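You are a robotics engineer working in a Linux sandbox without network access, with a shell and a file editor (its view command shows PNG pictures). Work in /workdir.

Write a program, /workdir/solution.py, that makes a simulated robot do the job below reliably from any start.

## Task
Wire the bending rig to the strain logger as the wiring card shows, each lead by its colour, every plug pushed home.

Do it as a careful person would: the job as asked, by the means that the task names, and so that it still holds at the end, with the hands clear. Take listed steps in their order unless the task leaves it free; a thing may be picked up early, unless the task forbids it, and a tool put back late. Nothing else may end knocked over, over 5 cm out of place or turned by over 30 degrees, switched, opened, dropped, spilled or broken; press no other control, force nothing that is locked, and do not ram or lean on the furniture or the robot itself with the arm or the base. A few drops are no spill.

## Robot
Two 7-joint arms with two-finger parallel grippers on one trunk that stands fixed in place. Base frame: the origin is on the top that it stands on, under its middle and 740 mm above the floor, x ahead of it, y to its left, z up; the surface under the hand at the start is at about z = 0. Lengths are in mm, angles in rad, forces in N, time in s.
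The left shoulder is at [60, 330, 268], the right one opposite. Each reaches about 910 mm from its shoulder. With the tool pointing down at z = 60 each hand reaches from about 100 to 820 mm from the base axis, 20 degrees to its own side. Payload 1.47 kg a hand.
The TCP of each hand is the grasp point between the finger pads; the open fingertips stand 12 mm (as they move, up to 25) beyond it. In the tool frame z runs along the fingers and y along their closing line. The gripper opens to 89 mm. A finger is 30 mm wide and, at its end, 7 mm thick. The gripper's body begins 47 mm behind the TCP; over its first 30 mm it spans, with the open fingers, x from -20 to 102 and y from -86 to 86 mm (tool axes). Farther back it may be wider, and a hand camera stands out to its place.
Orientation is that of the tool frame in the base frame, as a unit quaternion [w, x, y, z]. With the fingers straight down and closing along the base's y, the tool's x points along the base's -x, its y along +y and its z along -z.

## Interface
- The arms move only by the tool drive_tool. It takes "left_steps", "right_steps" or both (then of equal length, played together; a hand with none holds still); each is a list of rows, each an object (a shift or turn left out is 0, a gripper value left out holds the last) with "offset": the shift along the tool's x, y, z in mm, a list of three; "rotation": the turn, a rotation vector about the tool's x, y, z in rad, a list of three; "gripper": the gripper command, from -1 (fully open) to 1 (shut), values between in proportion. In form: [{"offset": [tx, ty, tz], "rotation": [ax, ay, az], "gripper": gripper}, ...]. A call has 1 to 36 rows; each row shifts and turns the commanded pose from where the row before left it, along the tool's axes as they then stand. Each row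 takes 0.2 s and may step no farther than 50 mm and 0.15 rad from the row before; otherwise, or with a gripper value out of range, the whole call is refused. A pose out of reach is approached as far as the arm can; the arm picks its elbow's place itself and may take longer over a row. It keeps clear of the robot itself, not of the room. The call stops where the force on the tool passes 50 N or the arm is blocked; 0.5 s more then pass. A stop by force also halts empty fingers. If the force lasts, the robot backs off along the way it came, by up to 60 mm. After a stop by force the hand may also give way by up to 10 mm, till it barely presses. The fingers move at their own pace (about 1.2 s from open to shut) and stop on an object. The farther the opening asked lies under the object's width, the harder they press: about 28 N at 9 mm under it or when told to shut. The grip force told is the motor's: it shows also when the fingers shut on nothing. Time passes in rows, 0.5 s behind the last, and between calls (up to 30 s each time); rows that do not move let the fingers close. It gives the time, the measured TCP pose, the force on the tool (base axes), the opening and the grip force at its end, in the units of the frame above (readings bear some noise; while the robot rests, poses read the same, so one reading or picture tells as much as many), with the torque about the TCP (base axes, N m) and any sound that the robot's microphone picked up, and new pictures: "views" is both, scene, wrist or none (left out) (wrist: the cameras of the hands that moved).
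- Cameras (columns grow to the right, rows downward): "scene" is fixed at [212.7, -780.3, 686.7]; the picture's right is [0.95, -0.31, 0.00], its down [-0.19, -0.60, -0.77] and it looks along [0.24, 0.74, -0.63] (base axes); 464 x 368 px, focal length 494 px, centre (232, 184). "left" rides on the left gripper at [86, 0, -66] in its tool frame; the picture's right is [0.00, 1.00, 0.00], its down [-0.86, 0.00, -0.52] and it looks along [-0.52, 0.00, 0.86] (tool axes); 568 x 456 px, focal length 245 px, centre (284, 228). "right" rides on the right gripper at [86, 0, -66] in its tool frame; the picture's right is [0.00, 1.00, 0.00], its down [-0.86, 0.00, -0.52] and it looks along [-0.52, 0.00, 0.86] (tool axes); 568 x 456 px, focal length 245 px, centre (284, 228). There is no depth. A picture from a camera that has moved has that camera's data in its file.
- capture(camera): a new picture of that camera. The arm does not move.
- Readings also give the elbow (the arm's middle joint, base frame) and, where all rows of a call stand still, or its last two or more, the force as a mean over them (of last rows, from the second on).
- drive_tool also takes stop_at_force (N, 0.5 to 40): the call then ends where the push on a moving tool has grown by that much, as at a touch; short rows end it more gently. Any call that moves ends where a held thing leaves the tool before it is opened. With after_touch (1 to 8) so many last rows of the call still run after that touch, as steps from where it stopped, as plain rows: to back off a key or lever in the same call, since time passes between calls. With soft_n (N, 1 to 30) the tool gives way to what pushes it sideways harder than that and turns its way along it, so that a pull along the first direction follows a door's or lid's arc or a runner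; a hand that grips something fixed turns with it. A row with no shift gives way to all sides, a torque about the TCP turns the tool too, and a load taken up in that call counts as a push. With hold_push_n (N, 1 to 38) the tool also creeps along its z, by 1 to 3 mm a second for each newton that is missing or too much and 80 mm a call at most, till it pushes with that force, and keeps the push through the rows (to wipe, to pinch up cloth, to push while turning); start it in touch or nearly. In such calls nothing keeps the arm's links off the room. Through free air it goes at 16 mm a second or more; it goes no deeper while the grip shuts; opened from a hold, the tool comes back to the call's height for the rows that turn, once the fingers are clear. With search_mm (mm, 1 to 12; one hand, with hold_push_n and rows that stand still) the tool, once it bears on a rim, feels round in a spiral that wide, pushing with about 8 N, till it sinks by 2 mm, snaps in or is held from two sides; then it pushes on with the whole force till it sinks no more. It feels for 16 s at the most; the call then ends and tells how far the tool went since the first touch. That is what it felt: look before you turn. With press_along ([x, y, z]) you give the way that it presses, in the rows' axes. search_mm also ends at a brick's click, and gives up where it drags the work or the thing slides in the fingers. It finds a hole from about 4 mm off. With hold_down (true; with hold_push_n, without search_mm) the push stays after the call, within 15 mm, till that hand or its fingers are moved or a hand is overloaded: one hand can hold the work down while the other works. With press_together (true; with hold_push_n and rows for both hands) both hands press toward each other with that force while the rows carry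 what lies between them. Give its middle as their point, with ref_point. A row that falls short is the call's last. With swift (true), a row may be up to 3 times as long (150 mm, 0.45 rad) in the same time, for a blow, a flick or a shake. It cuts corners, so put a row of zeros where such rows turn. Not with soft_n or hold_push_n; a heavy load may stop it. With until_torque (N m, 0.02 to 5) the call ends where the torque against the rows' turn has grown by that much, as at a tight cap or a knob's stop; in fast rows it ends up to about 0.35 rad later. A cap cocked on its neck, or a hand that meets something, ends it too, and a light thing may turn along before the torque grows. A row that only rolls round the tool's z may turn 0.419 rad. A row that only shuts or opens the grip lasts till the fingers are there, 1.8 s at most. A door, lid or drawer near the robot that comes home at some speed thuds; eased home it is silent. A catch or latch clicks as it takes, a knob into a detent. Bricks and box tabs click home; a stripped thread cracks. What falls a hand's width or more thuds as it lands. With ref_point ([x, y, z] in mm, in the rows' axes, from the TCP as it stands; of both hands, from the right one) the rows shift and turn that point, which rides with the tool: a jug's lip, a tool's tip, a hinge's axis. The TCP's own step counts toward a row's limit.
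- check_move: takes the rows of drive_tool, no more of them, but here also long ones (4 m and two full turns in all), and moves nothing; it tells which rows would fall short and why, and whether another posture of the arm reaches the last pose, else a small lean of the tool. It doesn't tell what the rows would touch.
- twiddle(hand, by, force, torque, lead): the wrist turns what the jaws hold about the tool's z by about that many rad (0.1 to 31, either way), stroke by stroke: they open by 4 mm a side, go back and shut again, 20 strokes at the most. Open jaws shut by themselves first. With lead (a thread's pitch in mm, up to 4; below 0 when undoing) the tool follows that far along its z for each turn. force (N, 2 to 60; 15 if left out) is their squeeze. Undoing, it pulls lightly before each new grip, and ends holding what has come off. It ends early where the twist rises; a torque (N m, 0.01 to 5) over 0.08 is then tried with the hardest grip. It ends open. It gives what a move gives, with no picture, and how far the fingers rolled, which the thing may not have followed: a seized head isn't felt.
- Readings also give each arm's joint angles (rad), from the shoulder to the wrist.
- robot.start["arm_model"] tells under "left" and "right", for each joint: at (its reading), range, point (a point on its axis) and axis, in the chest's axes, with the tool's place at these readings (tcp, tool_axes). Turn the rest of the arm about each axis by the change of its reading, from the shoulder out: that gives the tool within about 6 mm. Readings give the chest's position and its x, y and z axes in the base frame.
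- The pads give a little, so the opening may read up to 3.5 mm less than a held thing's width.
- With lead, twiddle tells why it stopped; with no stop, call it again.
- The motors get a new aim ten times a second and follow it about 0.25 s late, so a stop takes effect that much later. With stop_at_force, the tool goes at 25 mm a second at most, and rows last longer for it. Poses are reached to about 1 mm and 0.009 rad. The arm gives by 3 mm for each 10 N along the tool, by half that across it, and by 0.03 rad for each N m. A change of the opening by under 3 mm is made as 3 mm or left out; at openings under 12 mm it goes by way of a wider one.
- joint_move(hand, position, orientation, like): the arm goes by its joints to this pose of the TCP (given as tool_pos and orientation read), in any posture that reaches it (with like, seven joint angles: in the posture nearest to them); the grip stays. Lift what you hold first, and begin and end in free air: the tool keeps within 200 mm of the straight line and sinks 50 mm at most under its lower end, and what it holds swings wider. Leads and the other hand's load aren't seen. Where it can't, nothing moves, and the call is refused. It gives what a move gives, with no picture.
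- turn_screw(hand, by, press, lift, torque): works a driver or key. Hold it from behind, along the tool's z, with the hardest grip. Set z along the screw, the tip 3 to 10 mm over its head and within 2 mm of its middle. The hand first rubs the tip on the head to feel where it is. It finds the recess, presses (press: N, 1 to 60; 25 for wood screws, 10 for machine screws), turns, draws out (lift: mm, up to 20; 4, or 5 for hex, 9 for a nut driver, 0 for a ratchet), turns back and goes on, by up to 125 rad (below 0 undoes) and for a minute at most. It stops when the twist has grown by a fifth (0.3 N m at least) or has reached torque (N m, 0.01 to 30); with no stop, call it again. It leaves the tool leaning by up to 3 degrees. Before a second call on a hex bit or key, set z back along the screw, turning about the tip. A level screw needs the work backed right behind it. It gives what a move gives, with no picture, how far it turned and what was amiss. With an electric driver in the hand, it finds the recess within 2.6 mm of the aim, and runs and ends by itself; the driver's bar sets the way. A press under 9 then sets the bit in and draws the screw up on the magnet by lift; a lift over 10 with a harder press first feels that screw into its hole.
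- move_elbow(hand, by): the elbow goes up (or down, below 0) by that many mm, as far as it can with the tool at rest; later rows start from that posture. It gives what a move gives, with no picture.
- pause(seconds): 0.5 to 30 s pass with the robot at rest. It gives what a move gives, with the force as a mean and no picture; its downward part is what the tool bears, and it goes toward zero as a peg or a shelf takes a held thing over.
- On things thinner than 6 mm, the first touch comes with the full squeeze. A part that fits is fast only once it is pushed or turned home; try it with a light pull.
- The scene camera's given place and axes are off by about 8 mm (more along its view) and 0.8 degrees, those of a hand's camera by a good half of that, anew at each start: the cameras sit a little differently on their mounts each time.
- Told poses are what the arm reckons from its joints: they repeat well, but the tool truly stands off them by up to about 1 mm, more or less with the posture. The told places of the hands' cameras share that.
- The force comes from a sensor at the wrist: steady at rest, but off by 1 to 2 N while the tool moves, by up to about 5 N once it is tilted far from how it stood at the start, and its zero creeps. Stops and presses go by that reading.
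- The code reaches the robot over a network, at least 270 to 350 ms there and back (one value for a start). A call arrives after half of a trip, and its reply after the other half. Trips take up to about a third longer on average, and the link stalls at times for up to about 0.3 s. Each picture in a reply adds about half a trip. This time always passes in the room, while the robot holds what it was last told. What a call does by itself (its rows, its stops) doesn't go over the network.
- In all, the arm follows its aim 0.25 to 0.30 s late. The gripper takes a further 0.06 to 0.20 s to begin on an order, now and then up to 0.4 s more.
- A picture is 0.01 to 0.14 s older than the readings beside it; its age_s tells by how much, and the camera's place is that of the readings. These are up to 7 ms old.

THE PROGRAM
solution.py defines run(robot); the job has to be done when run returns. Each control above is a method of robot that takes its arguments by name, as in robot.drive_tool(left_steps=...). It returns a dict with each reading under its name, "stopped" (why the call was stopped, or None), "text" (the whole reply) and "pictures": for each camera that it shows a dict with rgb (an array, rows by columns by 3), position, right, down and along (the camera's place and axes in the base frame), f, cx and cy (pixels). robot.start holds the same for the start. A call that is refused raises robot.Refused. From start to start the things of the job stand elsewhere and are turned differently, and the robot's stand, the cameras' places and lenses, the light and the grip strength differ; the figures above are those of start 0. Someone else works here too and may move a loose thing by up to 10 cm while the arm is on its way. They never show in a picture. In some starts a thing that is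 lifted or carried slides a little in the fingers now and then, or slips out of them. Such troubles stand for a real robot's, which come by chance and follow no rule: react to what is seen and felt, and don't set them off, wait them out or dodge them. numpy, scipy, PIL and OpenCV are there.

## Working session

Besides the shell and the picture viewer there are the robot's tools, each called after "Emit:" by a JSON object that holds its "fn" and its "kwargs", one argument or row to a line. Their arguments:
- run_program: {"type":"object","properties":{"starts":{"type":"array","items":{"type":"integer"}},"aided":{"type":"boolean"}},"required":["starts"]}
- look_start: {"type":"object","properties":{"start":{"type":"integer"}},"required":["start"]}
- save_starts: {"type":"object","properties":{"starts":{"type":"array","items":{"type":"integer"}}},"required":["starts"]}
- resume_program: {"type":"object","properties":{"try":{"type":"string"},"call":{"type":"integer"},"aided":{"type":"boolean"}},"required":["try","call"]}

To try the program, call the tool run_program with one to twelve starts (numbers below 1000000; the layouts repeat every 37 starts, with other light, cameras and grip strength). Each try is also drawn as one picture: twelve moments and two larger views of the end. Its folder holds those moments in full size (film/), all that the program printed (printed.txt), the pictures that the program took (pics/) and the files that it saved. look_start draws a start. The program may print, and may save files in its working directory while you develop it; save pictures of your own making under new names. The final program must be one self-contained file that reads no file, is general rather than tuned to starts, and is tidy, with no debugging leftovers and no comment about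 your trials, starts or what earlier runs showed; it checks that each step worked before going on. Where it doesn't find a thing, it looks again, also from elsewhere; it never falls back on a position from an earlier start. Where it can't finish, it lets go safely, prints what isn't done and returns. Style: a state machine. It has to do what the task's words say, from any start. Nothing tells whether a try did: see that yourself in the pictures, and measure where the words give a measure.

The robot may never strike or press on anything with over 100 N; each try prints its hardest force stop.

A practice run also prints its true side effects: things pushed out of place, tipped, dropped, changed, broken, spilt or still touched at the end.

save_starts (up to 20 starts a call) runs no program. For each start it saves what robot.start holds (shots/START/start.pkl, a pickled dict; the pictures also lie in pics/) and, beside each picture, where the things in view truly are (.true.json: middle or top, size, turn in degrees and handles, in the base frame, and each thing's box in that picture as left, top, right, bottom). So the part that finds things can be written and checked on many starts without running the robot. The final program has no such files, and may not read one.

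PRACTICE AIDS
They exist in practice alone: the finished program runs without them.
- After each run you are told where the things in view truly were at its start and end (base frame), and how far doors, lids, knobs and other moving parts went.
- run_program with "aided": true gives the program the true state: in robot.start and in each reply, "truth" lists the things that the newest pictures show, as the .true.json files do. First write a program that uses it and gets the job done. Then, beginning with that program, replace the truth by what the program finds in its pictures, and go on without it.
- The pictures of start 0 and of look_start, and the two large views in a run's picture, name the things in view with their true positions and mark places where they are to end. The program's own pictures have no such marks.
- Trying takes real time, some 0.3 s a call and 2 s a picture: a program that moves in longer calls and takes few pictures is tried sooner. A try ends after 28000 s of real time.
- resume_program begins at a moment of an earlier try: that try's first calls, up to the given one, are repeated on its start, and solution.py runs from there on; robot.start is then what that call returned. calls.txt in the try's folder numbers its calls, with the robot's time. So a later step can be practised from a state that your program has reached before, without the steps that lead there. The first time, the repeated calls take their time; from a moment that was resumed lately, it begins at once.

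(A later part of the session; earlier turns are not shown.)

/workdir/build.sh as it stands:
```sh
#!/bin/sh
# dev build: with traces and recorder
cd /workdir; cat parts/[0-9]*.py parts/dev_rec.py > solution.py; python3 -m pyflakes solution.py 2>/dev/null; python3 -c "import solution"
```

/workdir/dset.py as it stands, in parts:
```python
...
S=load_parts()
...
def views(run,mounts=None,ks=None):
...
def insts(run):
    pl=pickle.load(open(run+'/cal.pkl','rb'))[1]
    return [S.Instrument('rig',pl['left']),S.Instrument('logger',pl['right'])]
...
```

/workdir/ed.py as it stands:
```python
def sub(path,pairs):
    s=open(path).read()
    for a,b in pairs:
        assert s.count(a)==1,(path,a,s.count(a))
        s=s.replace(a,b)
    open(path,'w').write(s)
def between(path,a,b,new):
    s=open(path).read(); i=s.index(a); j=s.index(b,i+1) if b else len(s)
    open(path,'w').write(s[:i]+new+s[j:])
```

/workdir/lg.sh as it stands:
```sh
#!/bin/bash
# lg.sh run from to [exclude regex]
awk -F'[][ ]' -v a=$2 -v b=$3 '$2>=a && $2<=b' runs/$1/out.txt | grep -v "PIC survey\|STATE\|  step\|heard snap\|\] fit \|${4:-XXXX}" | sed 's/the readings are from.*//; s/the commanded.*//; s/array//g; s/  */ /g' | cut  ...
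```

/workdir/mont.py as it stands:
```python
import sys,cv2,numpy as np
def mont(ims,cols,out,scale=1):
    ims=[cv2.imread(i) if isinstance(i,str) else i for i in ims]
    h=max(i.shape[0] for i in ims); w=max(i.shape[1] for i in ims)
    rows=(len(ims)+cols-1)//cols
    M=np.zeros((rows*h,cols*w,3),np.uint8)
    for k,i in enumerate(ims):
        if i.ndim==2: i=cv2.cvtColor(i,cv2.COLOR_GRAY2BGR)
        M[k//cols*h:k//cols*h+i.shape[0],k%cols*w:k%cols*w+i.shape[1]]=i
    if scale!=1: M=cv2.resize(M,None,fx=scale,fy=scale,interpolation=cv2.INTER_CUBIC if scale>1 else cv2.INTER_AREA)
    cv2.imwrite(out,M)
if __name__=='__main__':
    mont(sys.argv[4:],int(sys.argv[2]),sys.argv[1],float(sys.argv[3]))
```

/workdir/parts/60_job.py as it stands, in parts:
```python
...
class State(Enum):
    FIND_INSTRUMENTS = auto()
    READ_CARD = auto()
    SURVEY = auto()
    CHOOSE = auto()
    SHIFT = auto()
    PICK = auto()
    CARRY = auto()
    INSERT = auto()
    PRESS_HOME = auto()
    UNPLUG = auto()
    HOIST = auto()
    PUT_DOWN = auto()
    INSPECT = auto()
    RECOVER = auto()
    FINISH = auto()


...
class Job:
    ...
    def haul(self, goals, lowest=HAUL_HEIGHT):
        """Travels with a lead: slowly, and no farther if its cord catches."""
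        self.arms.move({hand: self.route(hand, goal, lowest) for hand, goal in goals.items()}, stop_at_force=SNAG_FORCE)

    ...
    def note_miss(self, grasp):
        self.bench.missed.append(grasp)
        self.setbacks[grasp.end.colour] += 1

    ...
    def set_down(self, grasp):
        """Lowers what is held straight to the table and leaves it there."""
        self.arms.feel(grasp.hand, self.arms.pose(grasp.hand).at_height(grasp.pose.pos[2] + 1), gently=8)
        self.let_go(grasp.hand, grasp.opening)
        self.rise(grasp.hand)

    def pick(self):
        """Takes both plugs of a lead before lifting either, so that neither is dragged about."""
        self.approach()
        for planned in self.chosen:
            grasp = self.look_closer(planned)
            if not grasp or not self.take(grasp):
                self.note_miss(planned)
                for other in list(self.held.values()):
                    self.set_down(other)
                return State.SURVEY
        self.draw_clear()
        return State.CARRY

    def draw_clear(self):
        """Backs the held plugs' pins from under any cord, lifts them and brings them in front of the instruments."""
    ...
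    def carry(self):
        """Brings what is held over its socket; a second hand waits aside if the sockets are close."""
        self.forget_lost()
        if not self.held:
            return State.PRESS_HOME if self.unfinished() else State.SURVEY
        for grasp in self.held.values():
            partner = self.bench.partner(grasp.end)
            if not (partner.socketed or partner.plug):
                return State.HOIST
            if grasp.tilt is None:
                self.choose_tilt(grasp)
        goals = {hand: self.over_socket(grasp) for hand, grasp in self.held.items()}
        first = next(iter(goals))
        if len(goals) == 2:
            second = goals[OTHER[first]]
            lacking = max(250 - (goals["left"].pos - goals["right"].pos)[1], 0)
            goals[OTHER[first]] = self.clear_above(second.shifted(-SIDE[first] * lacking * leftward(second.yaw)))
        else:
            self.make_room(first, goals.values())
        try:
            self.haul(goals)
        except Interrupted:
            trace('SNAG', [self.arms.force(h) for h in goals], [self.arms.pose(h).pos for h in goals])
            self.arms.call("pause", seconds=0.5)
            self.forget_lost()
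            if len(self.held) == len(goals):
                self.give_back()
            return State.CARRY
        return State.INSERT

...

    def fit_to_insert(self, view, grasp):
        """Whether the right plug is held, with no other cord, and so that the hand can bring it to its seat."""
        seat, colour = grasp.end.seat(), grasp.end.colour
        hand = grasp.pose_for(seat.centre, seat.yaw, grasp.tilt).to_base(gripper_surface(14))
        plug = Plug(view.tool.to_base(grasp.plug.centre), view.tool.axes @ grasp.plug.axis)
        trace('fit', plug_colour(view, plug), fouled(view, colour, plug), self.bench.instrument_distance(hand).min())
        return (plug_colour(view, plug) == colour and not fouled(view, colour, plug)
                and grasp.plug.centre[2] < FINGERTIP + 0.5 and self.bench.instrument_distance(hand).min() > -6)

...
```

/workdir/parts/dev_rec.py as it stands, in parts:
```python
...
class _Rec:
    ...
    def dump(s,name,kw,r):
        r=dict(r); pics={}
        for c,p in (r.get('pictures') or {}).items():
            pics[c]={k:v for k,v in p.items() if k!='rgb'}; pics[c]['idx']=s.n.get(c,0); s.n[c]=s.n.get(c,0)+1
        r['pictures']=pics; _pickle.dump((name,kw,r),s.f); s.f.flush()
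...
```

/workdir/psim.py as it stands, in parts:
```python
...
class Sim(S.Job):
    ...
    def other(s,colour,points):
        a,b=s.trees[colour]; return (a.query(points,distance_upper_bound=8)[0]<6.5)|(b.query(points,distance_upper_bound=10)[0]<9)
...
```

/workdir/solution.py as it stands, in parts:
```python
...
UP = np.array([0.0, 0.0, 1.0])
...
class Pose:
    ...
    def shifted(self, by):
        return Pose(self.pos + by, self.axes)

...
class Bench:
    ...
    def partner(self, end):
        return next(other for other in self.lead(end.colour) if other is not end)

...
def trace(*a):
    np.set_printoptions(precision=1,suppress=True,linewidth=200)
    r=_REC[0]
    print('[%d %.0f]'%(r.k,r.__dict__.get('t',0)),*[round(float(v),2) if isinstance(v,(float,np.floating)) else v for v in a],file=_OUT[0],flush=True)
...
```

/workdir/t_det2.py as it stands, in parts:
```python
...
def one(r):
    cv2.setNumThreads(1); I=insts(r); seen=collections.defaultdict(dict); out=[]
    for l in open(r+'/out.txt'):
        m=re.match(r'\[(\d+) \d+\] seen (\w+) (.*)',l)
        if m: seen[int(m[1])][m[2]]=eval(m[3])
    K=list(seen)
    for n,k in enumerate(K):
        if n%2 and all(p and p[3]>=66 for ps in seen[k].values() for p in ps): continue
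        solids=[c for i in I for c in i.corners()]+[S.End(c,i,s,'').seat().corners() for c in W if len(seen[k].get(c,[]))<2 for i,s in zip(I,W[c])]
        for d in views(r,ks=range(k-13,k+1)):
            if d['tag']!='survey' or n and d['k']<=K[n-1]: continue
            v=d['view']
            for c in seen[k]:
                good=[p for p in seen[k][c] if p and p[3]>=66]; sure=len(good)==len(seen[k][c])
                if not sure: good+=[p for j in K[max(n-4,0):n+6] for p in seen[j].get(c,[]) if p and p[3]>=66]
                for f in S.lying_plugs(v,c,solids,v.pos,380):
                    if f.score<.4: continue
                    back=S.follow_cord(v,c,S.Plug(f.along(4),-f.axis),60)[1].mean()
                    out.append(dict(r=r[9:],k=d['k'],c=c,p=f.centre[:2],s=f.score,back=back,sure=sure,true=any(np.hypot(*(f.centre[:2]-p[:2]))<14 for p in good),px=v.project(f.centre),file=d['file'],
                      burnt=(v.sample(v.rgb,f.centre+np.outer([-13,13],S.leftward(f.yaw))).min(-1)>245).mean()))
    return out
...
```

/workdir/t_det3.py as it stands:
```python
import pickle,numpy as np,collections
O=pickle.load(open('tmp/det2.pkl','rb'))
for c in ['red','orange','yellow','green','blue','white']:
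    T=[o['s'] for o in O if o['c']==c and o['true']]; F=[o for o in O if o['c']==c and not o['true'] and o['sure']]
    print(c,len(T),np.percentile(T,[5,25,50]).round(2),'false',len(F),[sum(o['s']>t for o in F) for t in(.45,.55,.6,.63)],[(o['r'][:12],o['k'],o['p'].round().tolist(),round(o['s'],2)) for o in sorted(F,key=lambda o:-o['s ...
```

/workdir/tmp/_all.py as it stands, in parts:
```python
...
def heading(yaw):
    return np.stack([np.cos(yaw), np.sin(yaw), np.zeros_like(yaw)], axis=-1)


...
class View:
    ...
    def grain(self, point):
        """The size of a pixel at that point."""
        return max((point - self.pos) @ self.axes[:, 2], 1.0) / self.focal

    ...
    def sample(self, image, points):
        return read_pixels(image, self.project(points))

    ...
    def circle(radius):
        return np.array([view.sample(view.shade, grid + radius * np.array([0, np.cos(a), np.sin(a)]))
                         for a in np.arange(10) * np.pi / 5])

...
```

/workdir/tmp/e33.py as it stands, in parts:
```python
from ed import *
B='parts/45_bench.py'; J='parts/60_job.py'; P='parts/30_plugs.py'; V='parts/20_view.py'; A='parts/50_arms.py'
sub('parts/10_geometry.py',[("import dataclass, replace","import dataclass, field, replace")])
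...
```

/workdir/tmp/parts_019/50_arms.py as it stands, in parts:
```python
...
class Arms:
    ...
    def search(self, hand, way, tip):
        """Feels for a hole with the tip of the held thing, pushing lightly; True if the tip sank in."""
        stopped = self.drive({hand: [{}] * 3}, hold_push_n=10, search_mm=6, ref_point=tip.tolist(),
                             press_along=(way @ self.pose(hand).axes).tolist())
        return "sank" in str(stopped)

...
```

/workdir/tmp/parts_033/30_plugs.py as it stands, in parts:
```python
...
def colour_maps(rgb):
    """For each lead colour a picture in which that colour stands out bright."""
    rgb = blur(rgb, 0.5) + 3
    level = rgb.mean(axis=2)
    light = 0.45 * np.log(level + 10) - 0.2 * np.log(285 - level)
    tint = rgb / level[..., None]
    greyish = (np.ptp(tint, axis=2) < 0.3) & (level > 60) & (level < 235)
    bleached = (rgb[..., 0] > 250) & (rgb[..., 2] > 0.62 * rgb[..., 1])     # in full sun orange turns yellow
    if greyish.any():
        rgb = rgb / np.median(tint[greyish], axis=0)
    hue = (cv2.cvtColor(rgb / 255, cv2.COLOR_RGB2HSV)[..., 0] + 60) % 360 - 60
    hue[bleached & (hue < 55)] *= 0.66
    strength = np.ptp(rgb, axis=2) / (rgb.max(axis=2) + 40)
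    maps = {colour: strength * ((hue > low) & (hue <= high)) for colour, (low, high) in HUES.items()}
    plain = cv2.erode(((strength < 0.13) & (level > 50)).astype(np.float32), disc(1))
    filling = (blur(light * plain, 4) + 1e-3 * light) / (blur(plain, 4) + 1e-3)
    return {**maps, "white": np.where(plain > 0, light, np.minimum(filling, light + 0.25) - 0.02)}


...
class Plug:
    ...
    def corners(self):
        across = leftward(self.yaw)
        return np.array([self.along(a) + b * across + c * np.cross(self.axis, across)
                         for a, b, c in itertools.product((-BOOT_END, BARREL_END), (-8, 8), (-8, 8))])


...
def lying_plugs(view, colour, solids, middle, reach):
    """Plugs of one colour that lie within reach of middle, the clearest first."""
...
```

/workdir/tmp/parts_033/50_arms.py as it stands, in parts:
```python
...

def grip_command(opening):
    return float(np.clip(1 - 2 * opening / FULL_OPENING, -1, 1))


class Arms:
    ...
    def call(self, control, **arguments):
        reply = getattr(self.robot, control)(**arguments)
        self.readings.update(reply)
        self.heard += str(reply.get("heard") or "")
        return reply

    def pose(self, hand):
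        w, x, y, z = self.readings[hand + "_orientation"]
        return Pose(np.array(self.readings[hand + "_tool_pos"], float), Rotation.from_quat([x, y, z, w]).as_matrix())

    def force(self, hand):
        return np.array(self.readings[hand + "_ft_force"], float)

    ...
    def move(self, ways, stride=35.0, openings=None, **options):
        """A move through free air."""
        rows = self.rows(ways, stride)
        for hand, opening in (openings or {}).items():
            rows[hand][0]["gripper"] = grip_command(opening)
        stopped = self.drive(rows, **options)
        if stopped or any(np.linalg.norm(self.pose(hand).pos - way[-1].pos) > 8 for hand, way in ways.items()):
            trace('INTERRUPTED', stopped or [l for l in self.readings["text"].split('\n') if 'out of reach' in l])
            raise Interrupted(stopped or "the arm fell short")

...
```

```bash
cd /workdir && W=180 ./lg.sh 033_start45 300 340 'seen|survey|tilt|STATE'; grep "PIC held" runs/033_start45/out.txt | sed -n 3,6p | cut -c1-200;  grep -A1 "^\[222 " runs/033_start58/out.txt | cut -c1-200; grep "seen white\|seen orange" runs/033_start45/out.txt | cut -c1-80 | head -12
```

```text
[301 558] tilt green left -5.0 [ -5. -10. -15.]
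[302 558] tilt green right 0.0 [ 0. 5. 10.]
[304 570] PIC held green left track True [ 0.9 -0.4 0. ] hold [-7.7 0. 23.1] seen [-5.2 -0.4 23.6] 20.7 0.48 gap 13.7 
[307 577] feel (0, 0) 15.27 [-0.5 -0.8 0. ]
[310 582] RIM 15.08
[313 586] feel (0, 1.5) 15.09 [-0.6 -0.5 -0.1]
[316 590] RIM 14.99
[319 595] feel (0, -1.5) 14.96 [-1.4 -0.5 1. ]
[322 599] RIM 14.86
[325 603] feel (1.4, 0) 14.94 [-1.1 -0.2 0.9]
[328 608] RIM 14.85
[331 612] feel (-1.4, 0) 14.8 [-0.8 -0.3 0.1]
[334 617] RIM 14.7
[337 623] PIC held green left track True [-1.3 0.7 0. ] hold [-7.7 0. 23.1] seen [-7.4 -0.6 23.2] 2.87 0.5 gap 13.7 
[304 570] PIC held green left track True [ 0.9 -0.4  0. ] hold [-7.7  0.  23.1] seen [-5.2 -0.4 23.6] 20.7 0.48 gap 13.7 
[337 623] PIC held green left track True [-1.3  0.7  0. ] hold [-7.7  0.  23.1] seen [-7.4 -0.6 23.2] 2.87 0.5 gap 13.7 
[344 646] PIC held green right track True [-1.6 -0.4  0. ] hold [-7.4  0.  20.4] seen [-7.7 -0.2 20.3] 4.52 0.56 gap 14.1 
[426 815] PIC held green left track True [ 0.8 -0.4  0. ] hold [-7.   0.  19.6] seen [-6.7 -0.6 19.9] 4.93 0.53 gap 13.7 
[222 418] PIC held white right track True [ 0.6 -0.   0. ] hold [-7.7  0.  20.3] seen [-7.3 -0.1 22.3] -5.45 0.5 gap 14.1 
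[222 418] fit white False -8.96
[222 418] STATE PUT_DOWN
[227 438] STATE CARRY
[65 93] seen white [(376, -49, -60, 53), (429, -245, -62, 85)]
[65 93] seen orange [None, (258, -220, -99, 86)]
[96 157] seen white [(44, -249, 57, 48), (373, -211, -37, 77)]
[96 157] seen orange [None, (258, -220, -98, 86)]
[109 181] seen white [(310, -156, -73, 52), (374, -211, -38, 77)]
[109 181] seen orange [None, (258, -220, -99, 86)]
[146 245] seen white [(280, 158, -120, 50), (357, -231, -57, 76)]
[146 245] seen orange [None, (258, -221, -99, 86)]
[175 310] seen white [(44, -247, 63, 48), (349, -236, -61, 76)]
[175 310] seen orange [(290, -64, -81, 47), (258, -220, -99, 86)]
[193 343] seen white [(189, 115, 53, 57), (349, -236, -61, 75)]
[193 343] seen orange [None, (258, -220, -99, 86)]
```

```bash
cd /workdir && python3 - <<'EOF'
from dset import *
from mont import mont
ims=[]
for d in views('runs/033_start45',ks=range(52,66)):
    if d['tag']=='survey' and d['hand']=='left':
        im=cv2.imread(d['file']); ims.append(im)
mont(ims,2,'tmp/m.png',1.2)
EOF
```

```text
(no output)
```

View /workdir/tmp/m.png

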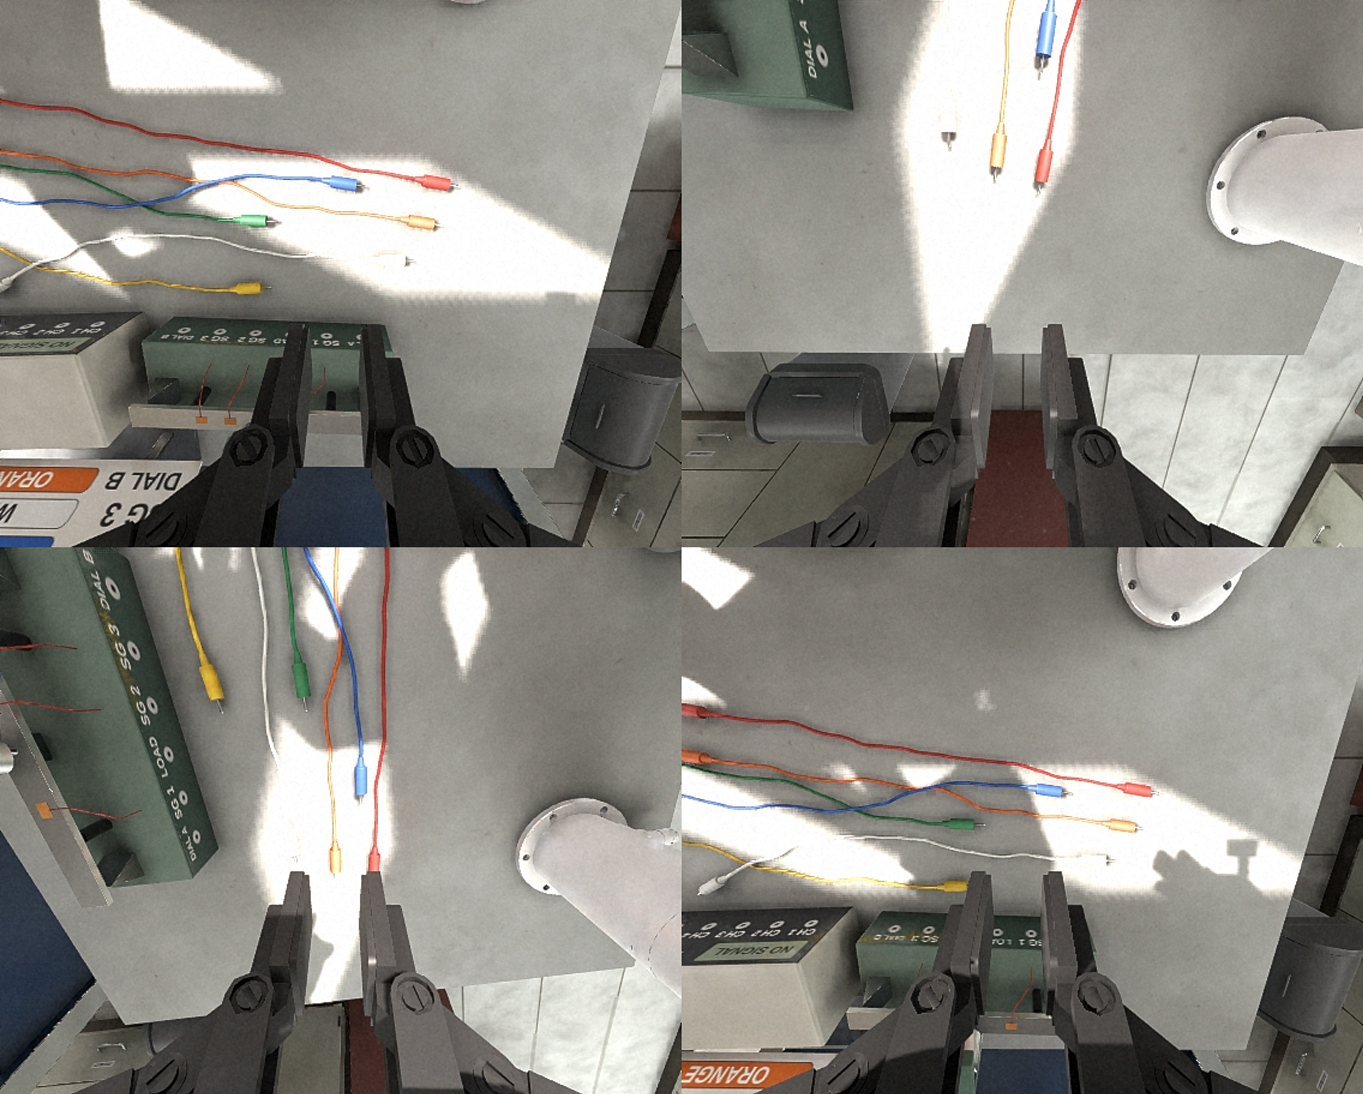

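```bash
cd /workdir && cat > t_sun.py <<'EOF'
from dset import *
import collections
P=collections.defaultdict(list)
for r in sorted(glob.glob('runs/03[23]_*')):
    seen=collections.defaultdict(dict)
    for l in open(r+'/out.txt'):
        m=re.match(r'\[(\d+) \d+\] seen (\w+) (.*)',l)
        if m: seen[int(m[1])][m[2]]=eval(m[3])
    K=list(seen); ks=[k for k0 in K[::2] for k in range(k0-11,k0+1)]
    for d in views(r,ks=set(ks)):
        if d['tag']!='survey': continue
        k=min(k for k in K if k>=d['k']); v=d['view']
        for c in ('red','orange','yellow'):
            L=[p for p in seen[k].get(c,[]) if p and p[3]>66]
            if c=='orange' and 'start45' in r and k<300: L.append((344,299,83,99))
            for p in L:
                pts=np.r_[p[:2],7]+np.outer(np.arange(-9,10,3),S.heading(np.radians(p[2])))
                if v.sample(v.unhidden,pts).min()>.99 and v.grain(pts[0])<1.7:
                    x=np.median(v.sample(v.rgb,pts),0)
                    if x[0]>235 and np.ptp(x)>25: P[c].append(x)
im=np.full((768,768,3),255,np.uint8)
for c,b in zip(('red','orange','yellow'),[(0,0,255),(200,0,0),(0,170,0)]):
    print(c,len(P[c]))
    for x in P[c]: cv2.circle(im,(int(3*x[1]),767-int(3*x[2])),3 if x[0]>248 else 1,b,1)
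for t in range(0,256,50): cv2.putText(im,str(t),(3*t,765),0,.5,0); cv2.putText(im,str(t),(0,767-3*t),0,.5,0)
cv2.imwrite('tmp/m.png',im); pickle.dump(P,open('tmp/sun.pkl','wb'))
EOF
python3 t_sun.py
```

```text
red 80
orange 71
yellow 44
```

View /workdir/tmp/m.png

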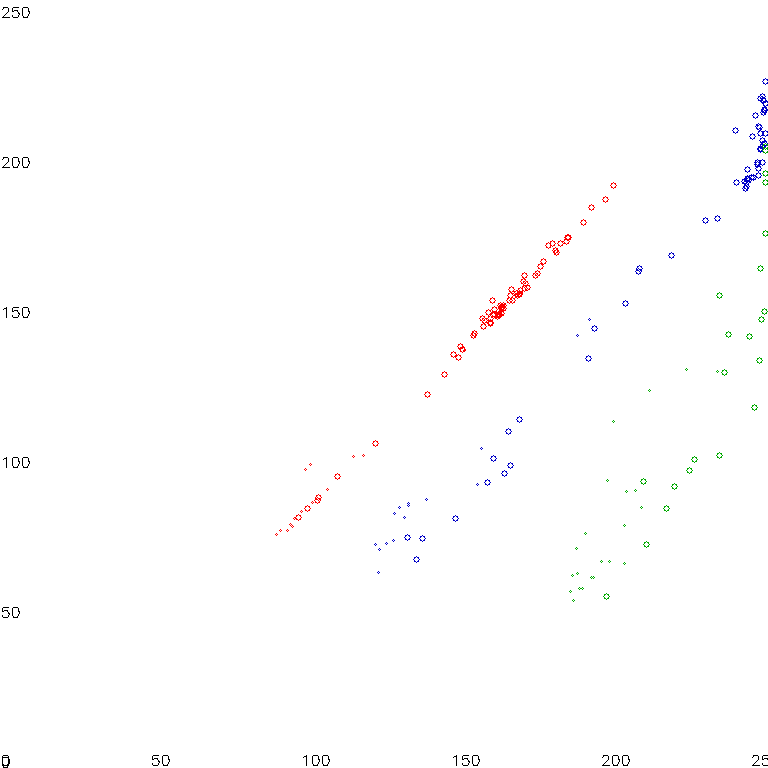

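```bash
cd /workdir && python3 - <<'EOF'
from ed import *
P='parts/30_plugs.py'
sub(P,[("""    bleached = (rgb[..., 0] > 250) & (rgb[..., 2] > 0.62 * rgb[..., 1])     # in full sun orange turns yellow
""","""    red, green, blue = np.moveaxis(rgb, 2, 0)
"""),
("""    hue[bleached & (hue < 55)] *= 0.66
""",""),
("""    plain = cv2.erode(""","""    bleached = (red > 250) & (blue > 0.66 * green)      # in full sun orange pales till it looks like yellow
    maps["orange"] += maps["yellow"] * bleached
    maps["yellow"] *= ~bleached | (green > 254)
    plain = cv2.erode(""")])
from dset import *
for r,ks in (('033_start45',range(52,110)),('032_start45',list(range(80,100))+list(range(355,365)))):
  for d in views('runs/'+r,ks=ks):
    if d['tag']=='survey' and d['hand']=='left':
        v=d['view']; so=[c for i in insts('runs/'+r) for c in i.corners()]
        print(d['k'],*[(c[0],[(*p.centre[:2].round().astype(int).tolist(),int(100*p.score)) for p in S.lying_plugs(v,c,so,v.pos,380) if p.score>.4]) for c in('orange','yellow')])
EOF
cp tmp/det2.pkl tmp/det2_old.pkl; time python3 t_det2.py 032; python3 t_det3.py | sed 's/np.int64//g; s/np.float64//g'
```

```text
54 ('o', [(342, 297, 68)]) ('y', [(428, 81, 82), (433, 11, 49), (425, -87, 45)])
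57 ('o', [(342, 294, 64)]) ('y', [])
61 ('o', [(344, 297, 68)]) ('y', [(429, 82, 82)])
64 ('o', [(341, 297, 69), (258, -219, 62)]) ('y', [(428, 81, 74), (406, -174, 46), (390, -215, 42)])
86 ('o', [(343, 297, 53)]) ('y', [(427, 83, 71)])
89 ('o', []) ('y', [])
92 ('o', [(344, 296, 65)]) ('y', [(429, 82, 78)])
95 ('o', [(258, -219, 62), (341, 295, 50)]) ('y', [(428, 81, 71), (393, -202, 42)])
99 ('o', [(342, 296, 61)]) ('y', [(428, 82, 76), (402, -182, 42)])
102 ('o', [(344, 299, 67)]) ('y', [])
105 ('o', [(343, 296, 64)]) ('y', [(429, 82, 83)])
108 ('o', [(258, -221, 63), (341, 295, 61)]) ('y', [(428, 81, 71)])
85 ('o', [(343, 295, 65)]) ('y', [(428, 82, 75)])
88 ('o', [(343, 298, 65)]) ('y', [])
91 ('o', [(343, 294, 60)]) ('y', [(429, 82, 85)])
94 ('o', [(341, 295, 75)]) ('y', [(429, 82, 75), (403, -166, 45)])
361 ('o', [(341, 310, 56)]) ('y', [(169, 80, 85), (266, 41, 48), (219, 59, 42)])
364 ('o', [(340, 310, 66)]) ('y', [])
red 672 [0.6  0.78 0.82] false 59 [(28), (1), (1), (0)] [('start38', 1072, [339.0, 58.0], (0.6))]
orange 576 [0.55 0.77 0.84] false 120 [(83), (18), (14), (6)] [('start50', 257, [614.0, -201.0], (0.66)), ('start50', 500, [614.0, -201.0], (0.65)), ('start50', 230, [621.0, -196.0], (0.64)), ('start50', 442, [615.0, -201.0], (0.64))]
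yellow 418 [0.71 0.8  0.83] false 433 [(324), (11), (0), (0)] [('start49', 98, [448.0, 188.0], (0.57)), ('start47', 107, [382.0, -146.0], (0.57)), ('start45', 795, [447.0, -129.0], (0.56)), ('start45', 699, [456.0, -197.0], (0.56))]
green 764 [0.52 0.73 0.77] false 1 [(0), (0), (0), (0)] []
blue 658 [0.61 0.76 0.79] false 71 [(24), (0), (0), (0)] []
white 485 [0.52 0.73 0.79] false 441 [(212), (24), (11), (5)] [('start45', 963, [436.0, 368.0], (0.68)), ('start45', 939, [436.0, 369.0], (0.65)), ('start47', 291, [313.0, 159.0], (0.65)), ('start47', 297, [313.0, 159.0], (0.64))]
real	4m31.974s
user	8m44.789s
sys	0m1.223s
```

```bash
cd /workdir && python3 - <<'EOF'
from ed import *
J='parts/60_job.py'; A='parts/50_arms.py'
sub(A,[('''def grip_command(''','''class Slipped(Interrupted):
    """Something left the fingers: what was held, or only a cord that was caught with it."""


def grip_command('''),
("""        if stopped or any(np.linalg.norm""","""        if stopped and "left the tool" in stopped:
            self.call("pause", seconds=0.5)
            raise Slipped(stopped)
        if stopped or any(np.linalg.norm""")])
sub(J,[("""        self.draw_clear()
        return State.CARRY""","""        with suppress(Slipped):
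            self.draw_clear()
        return State.CARRY""")])
between(J,"        except Interrupted:\n            trace('SNAG'","    def fit_to_insert",'''        except Slipped:
            self.interruptions += 1
            return State.CARRY
        except Interrupted:
            trace('SNAG', [self.arms.force(h) for h in goals], [self.arms.pose(h).pos for h in goals])
            return State.GIVE_BACK
        return State.INSERT

    def give_back(self):
        """Lays one plug of a lead that has caught back where it was taken, to draw the lead out by the other."""
        self.haul({hand: grasp.pose.shifted(10 * UP) for hand, grasp in self.held.items()}, lowest=0)
        grasps = list(self.held.values())
        grasp = grasps[self.setbacks[grasps[0].end.colour] % len(grasps)]
        self.note_miss(grasp)
        self.set_down(grasp)
        grasp.end.plug, self.awkward = None, self.bench.partner(grasp.end)
        return State.UNPLUG if self.awkward.socketed else State.CARRY

''')
sub(J,[("    INSERT = auto()\n","    GIVE_BACK = auto()\n    INSERT = auto()\n")])
EOF
cat > final.py <<'EOF'
# parts -> final program without the development lines.  final.py [target]
import glob,re,sys
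src=''.join(open(f).read() for f in sorted(glob.glob('parts/[0-9]*.py')))
src=''.join(l for l in src.splitlines(True) if not re.match(r'\s*trace\(',l))
assert not re.search(r'\btrace\(|dev_',src)
open(sys.argv[1] if len(sys.argv)>1 else 'solution.py','w').write(src)
print(len(src.splitlines()),'lines; long:',[(n+1,len(l)) for n,l in enumerate(src.splitlines()) if len(l)>120])
EOF
python3 final.py tmp/final.py; python3 lint.py tmp/final.py; cat lint.py; grep -h "fit " runs/03[23]*/out.txt | awk '$5=="True" || $6<-6' | head -20; grep "^\[337" runs/033_start45/out.txt | cut -c1-60; python3 pz.py 033_start45:304 033_start45:337 033_start58:222
```

```text
2082 lines; long: [(1066, 126), (1108, 128), (1136, 121), (1274, 122), (1490, 121), (1617, 121), (1791, 126), (2078, 126)]
undefined {}
unused []
unknown attr set()
import ast,builtins,sys
t=ast.parse(open(sys.argv[1]).read())
defs=set(dir(builtins)); uses={}; attrs=set(); meths={}
for n in ast.walk(t):
    if isinstance(n,ast.Name): (uses.setdefault(n.id,n.lineno) if isinstance(n.ctx,ast.Load) else defs.add(n.id))
    elif isinstance(n,(ast.FunctionDef,ast.ClassDef)): defs.add(n.name); meths[n.name]=n.lineno
    elif isinstance(n,ast.arg): defs.add(n.arg)
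    elif isinstance(n,ast.alias): defs.add((n.asname or n.name).split('.')[0])
    elif isinstance(n,ast.ExceptHandler) and n.name: defs.add(n.name)
    elif isinstance(n,ast.Attribute): attrs.add(n.attr)
print('undefined',{k:v for k,v in uses.items() if k not in defs})
print('unused',[k for k in defs-set(dir(builtins)) if k not in uses and k not in attrs and k.upper() not in attrs and not k.startswith('_')])
stores={n.attr for n in ast.walk(t) if isinstance(n,ast.Attribute) and isinstance(n.ctx,ast.Store)}
print('unknown attr',{n.attr for n in ast.walk(t) if isinstance(n,ast.Attribute) and ((isinstance(n.value,ast.Name) and n.value.id in('self','arms','bench','end','grasp','plug','view')) or (isinstance(n.value,ast.Attribute) and n.value.attr in('arms','bench','end','plug'))) and n.attr not in defs|stores})
[830 1838] fit orange True -10.24
[1048 2305] fit yellow True 6.4
[558 1026] fit orange False -10.33
[337 623] fit green True 7.38
[222 418] fit white False -8.96
[337 623] PIC held green left track True [-1.3  0.7  0. ] ho
[337 623] fit green True 7.38
[337 623] STATE PUT_DOWN
```

View /workdir/tmp/m.png

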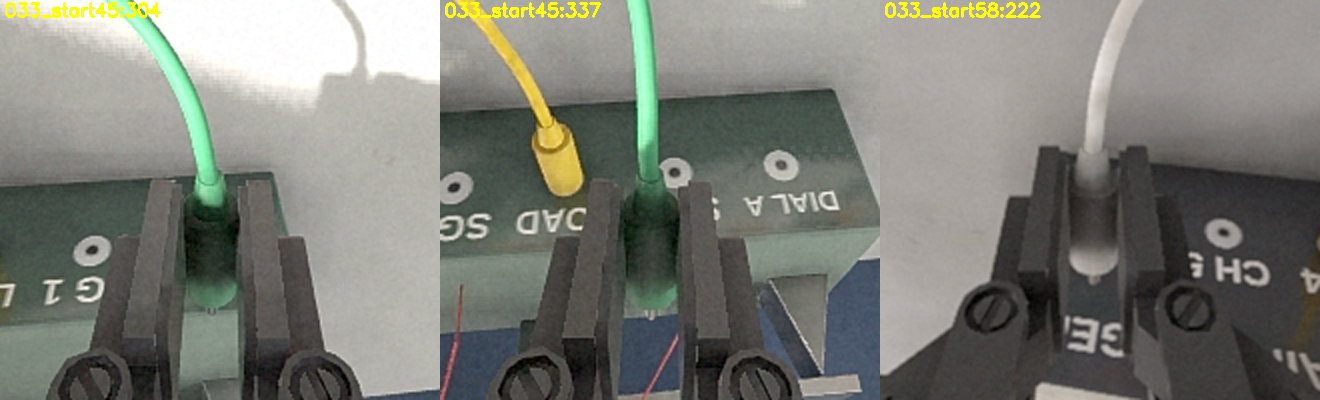

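```bash
cd /workdir && cp -r parts tmp/parts_034; ./build.sh; python3 lint.py solution.py
```

```text
undefined {}
unused []
unknown attr set()
```

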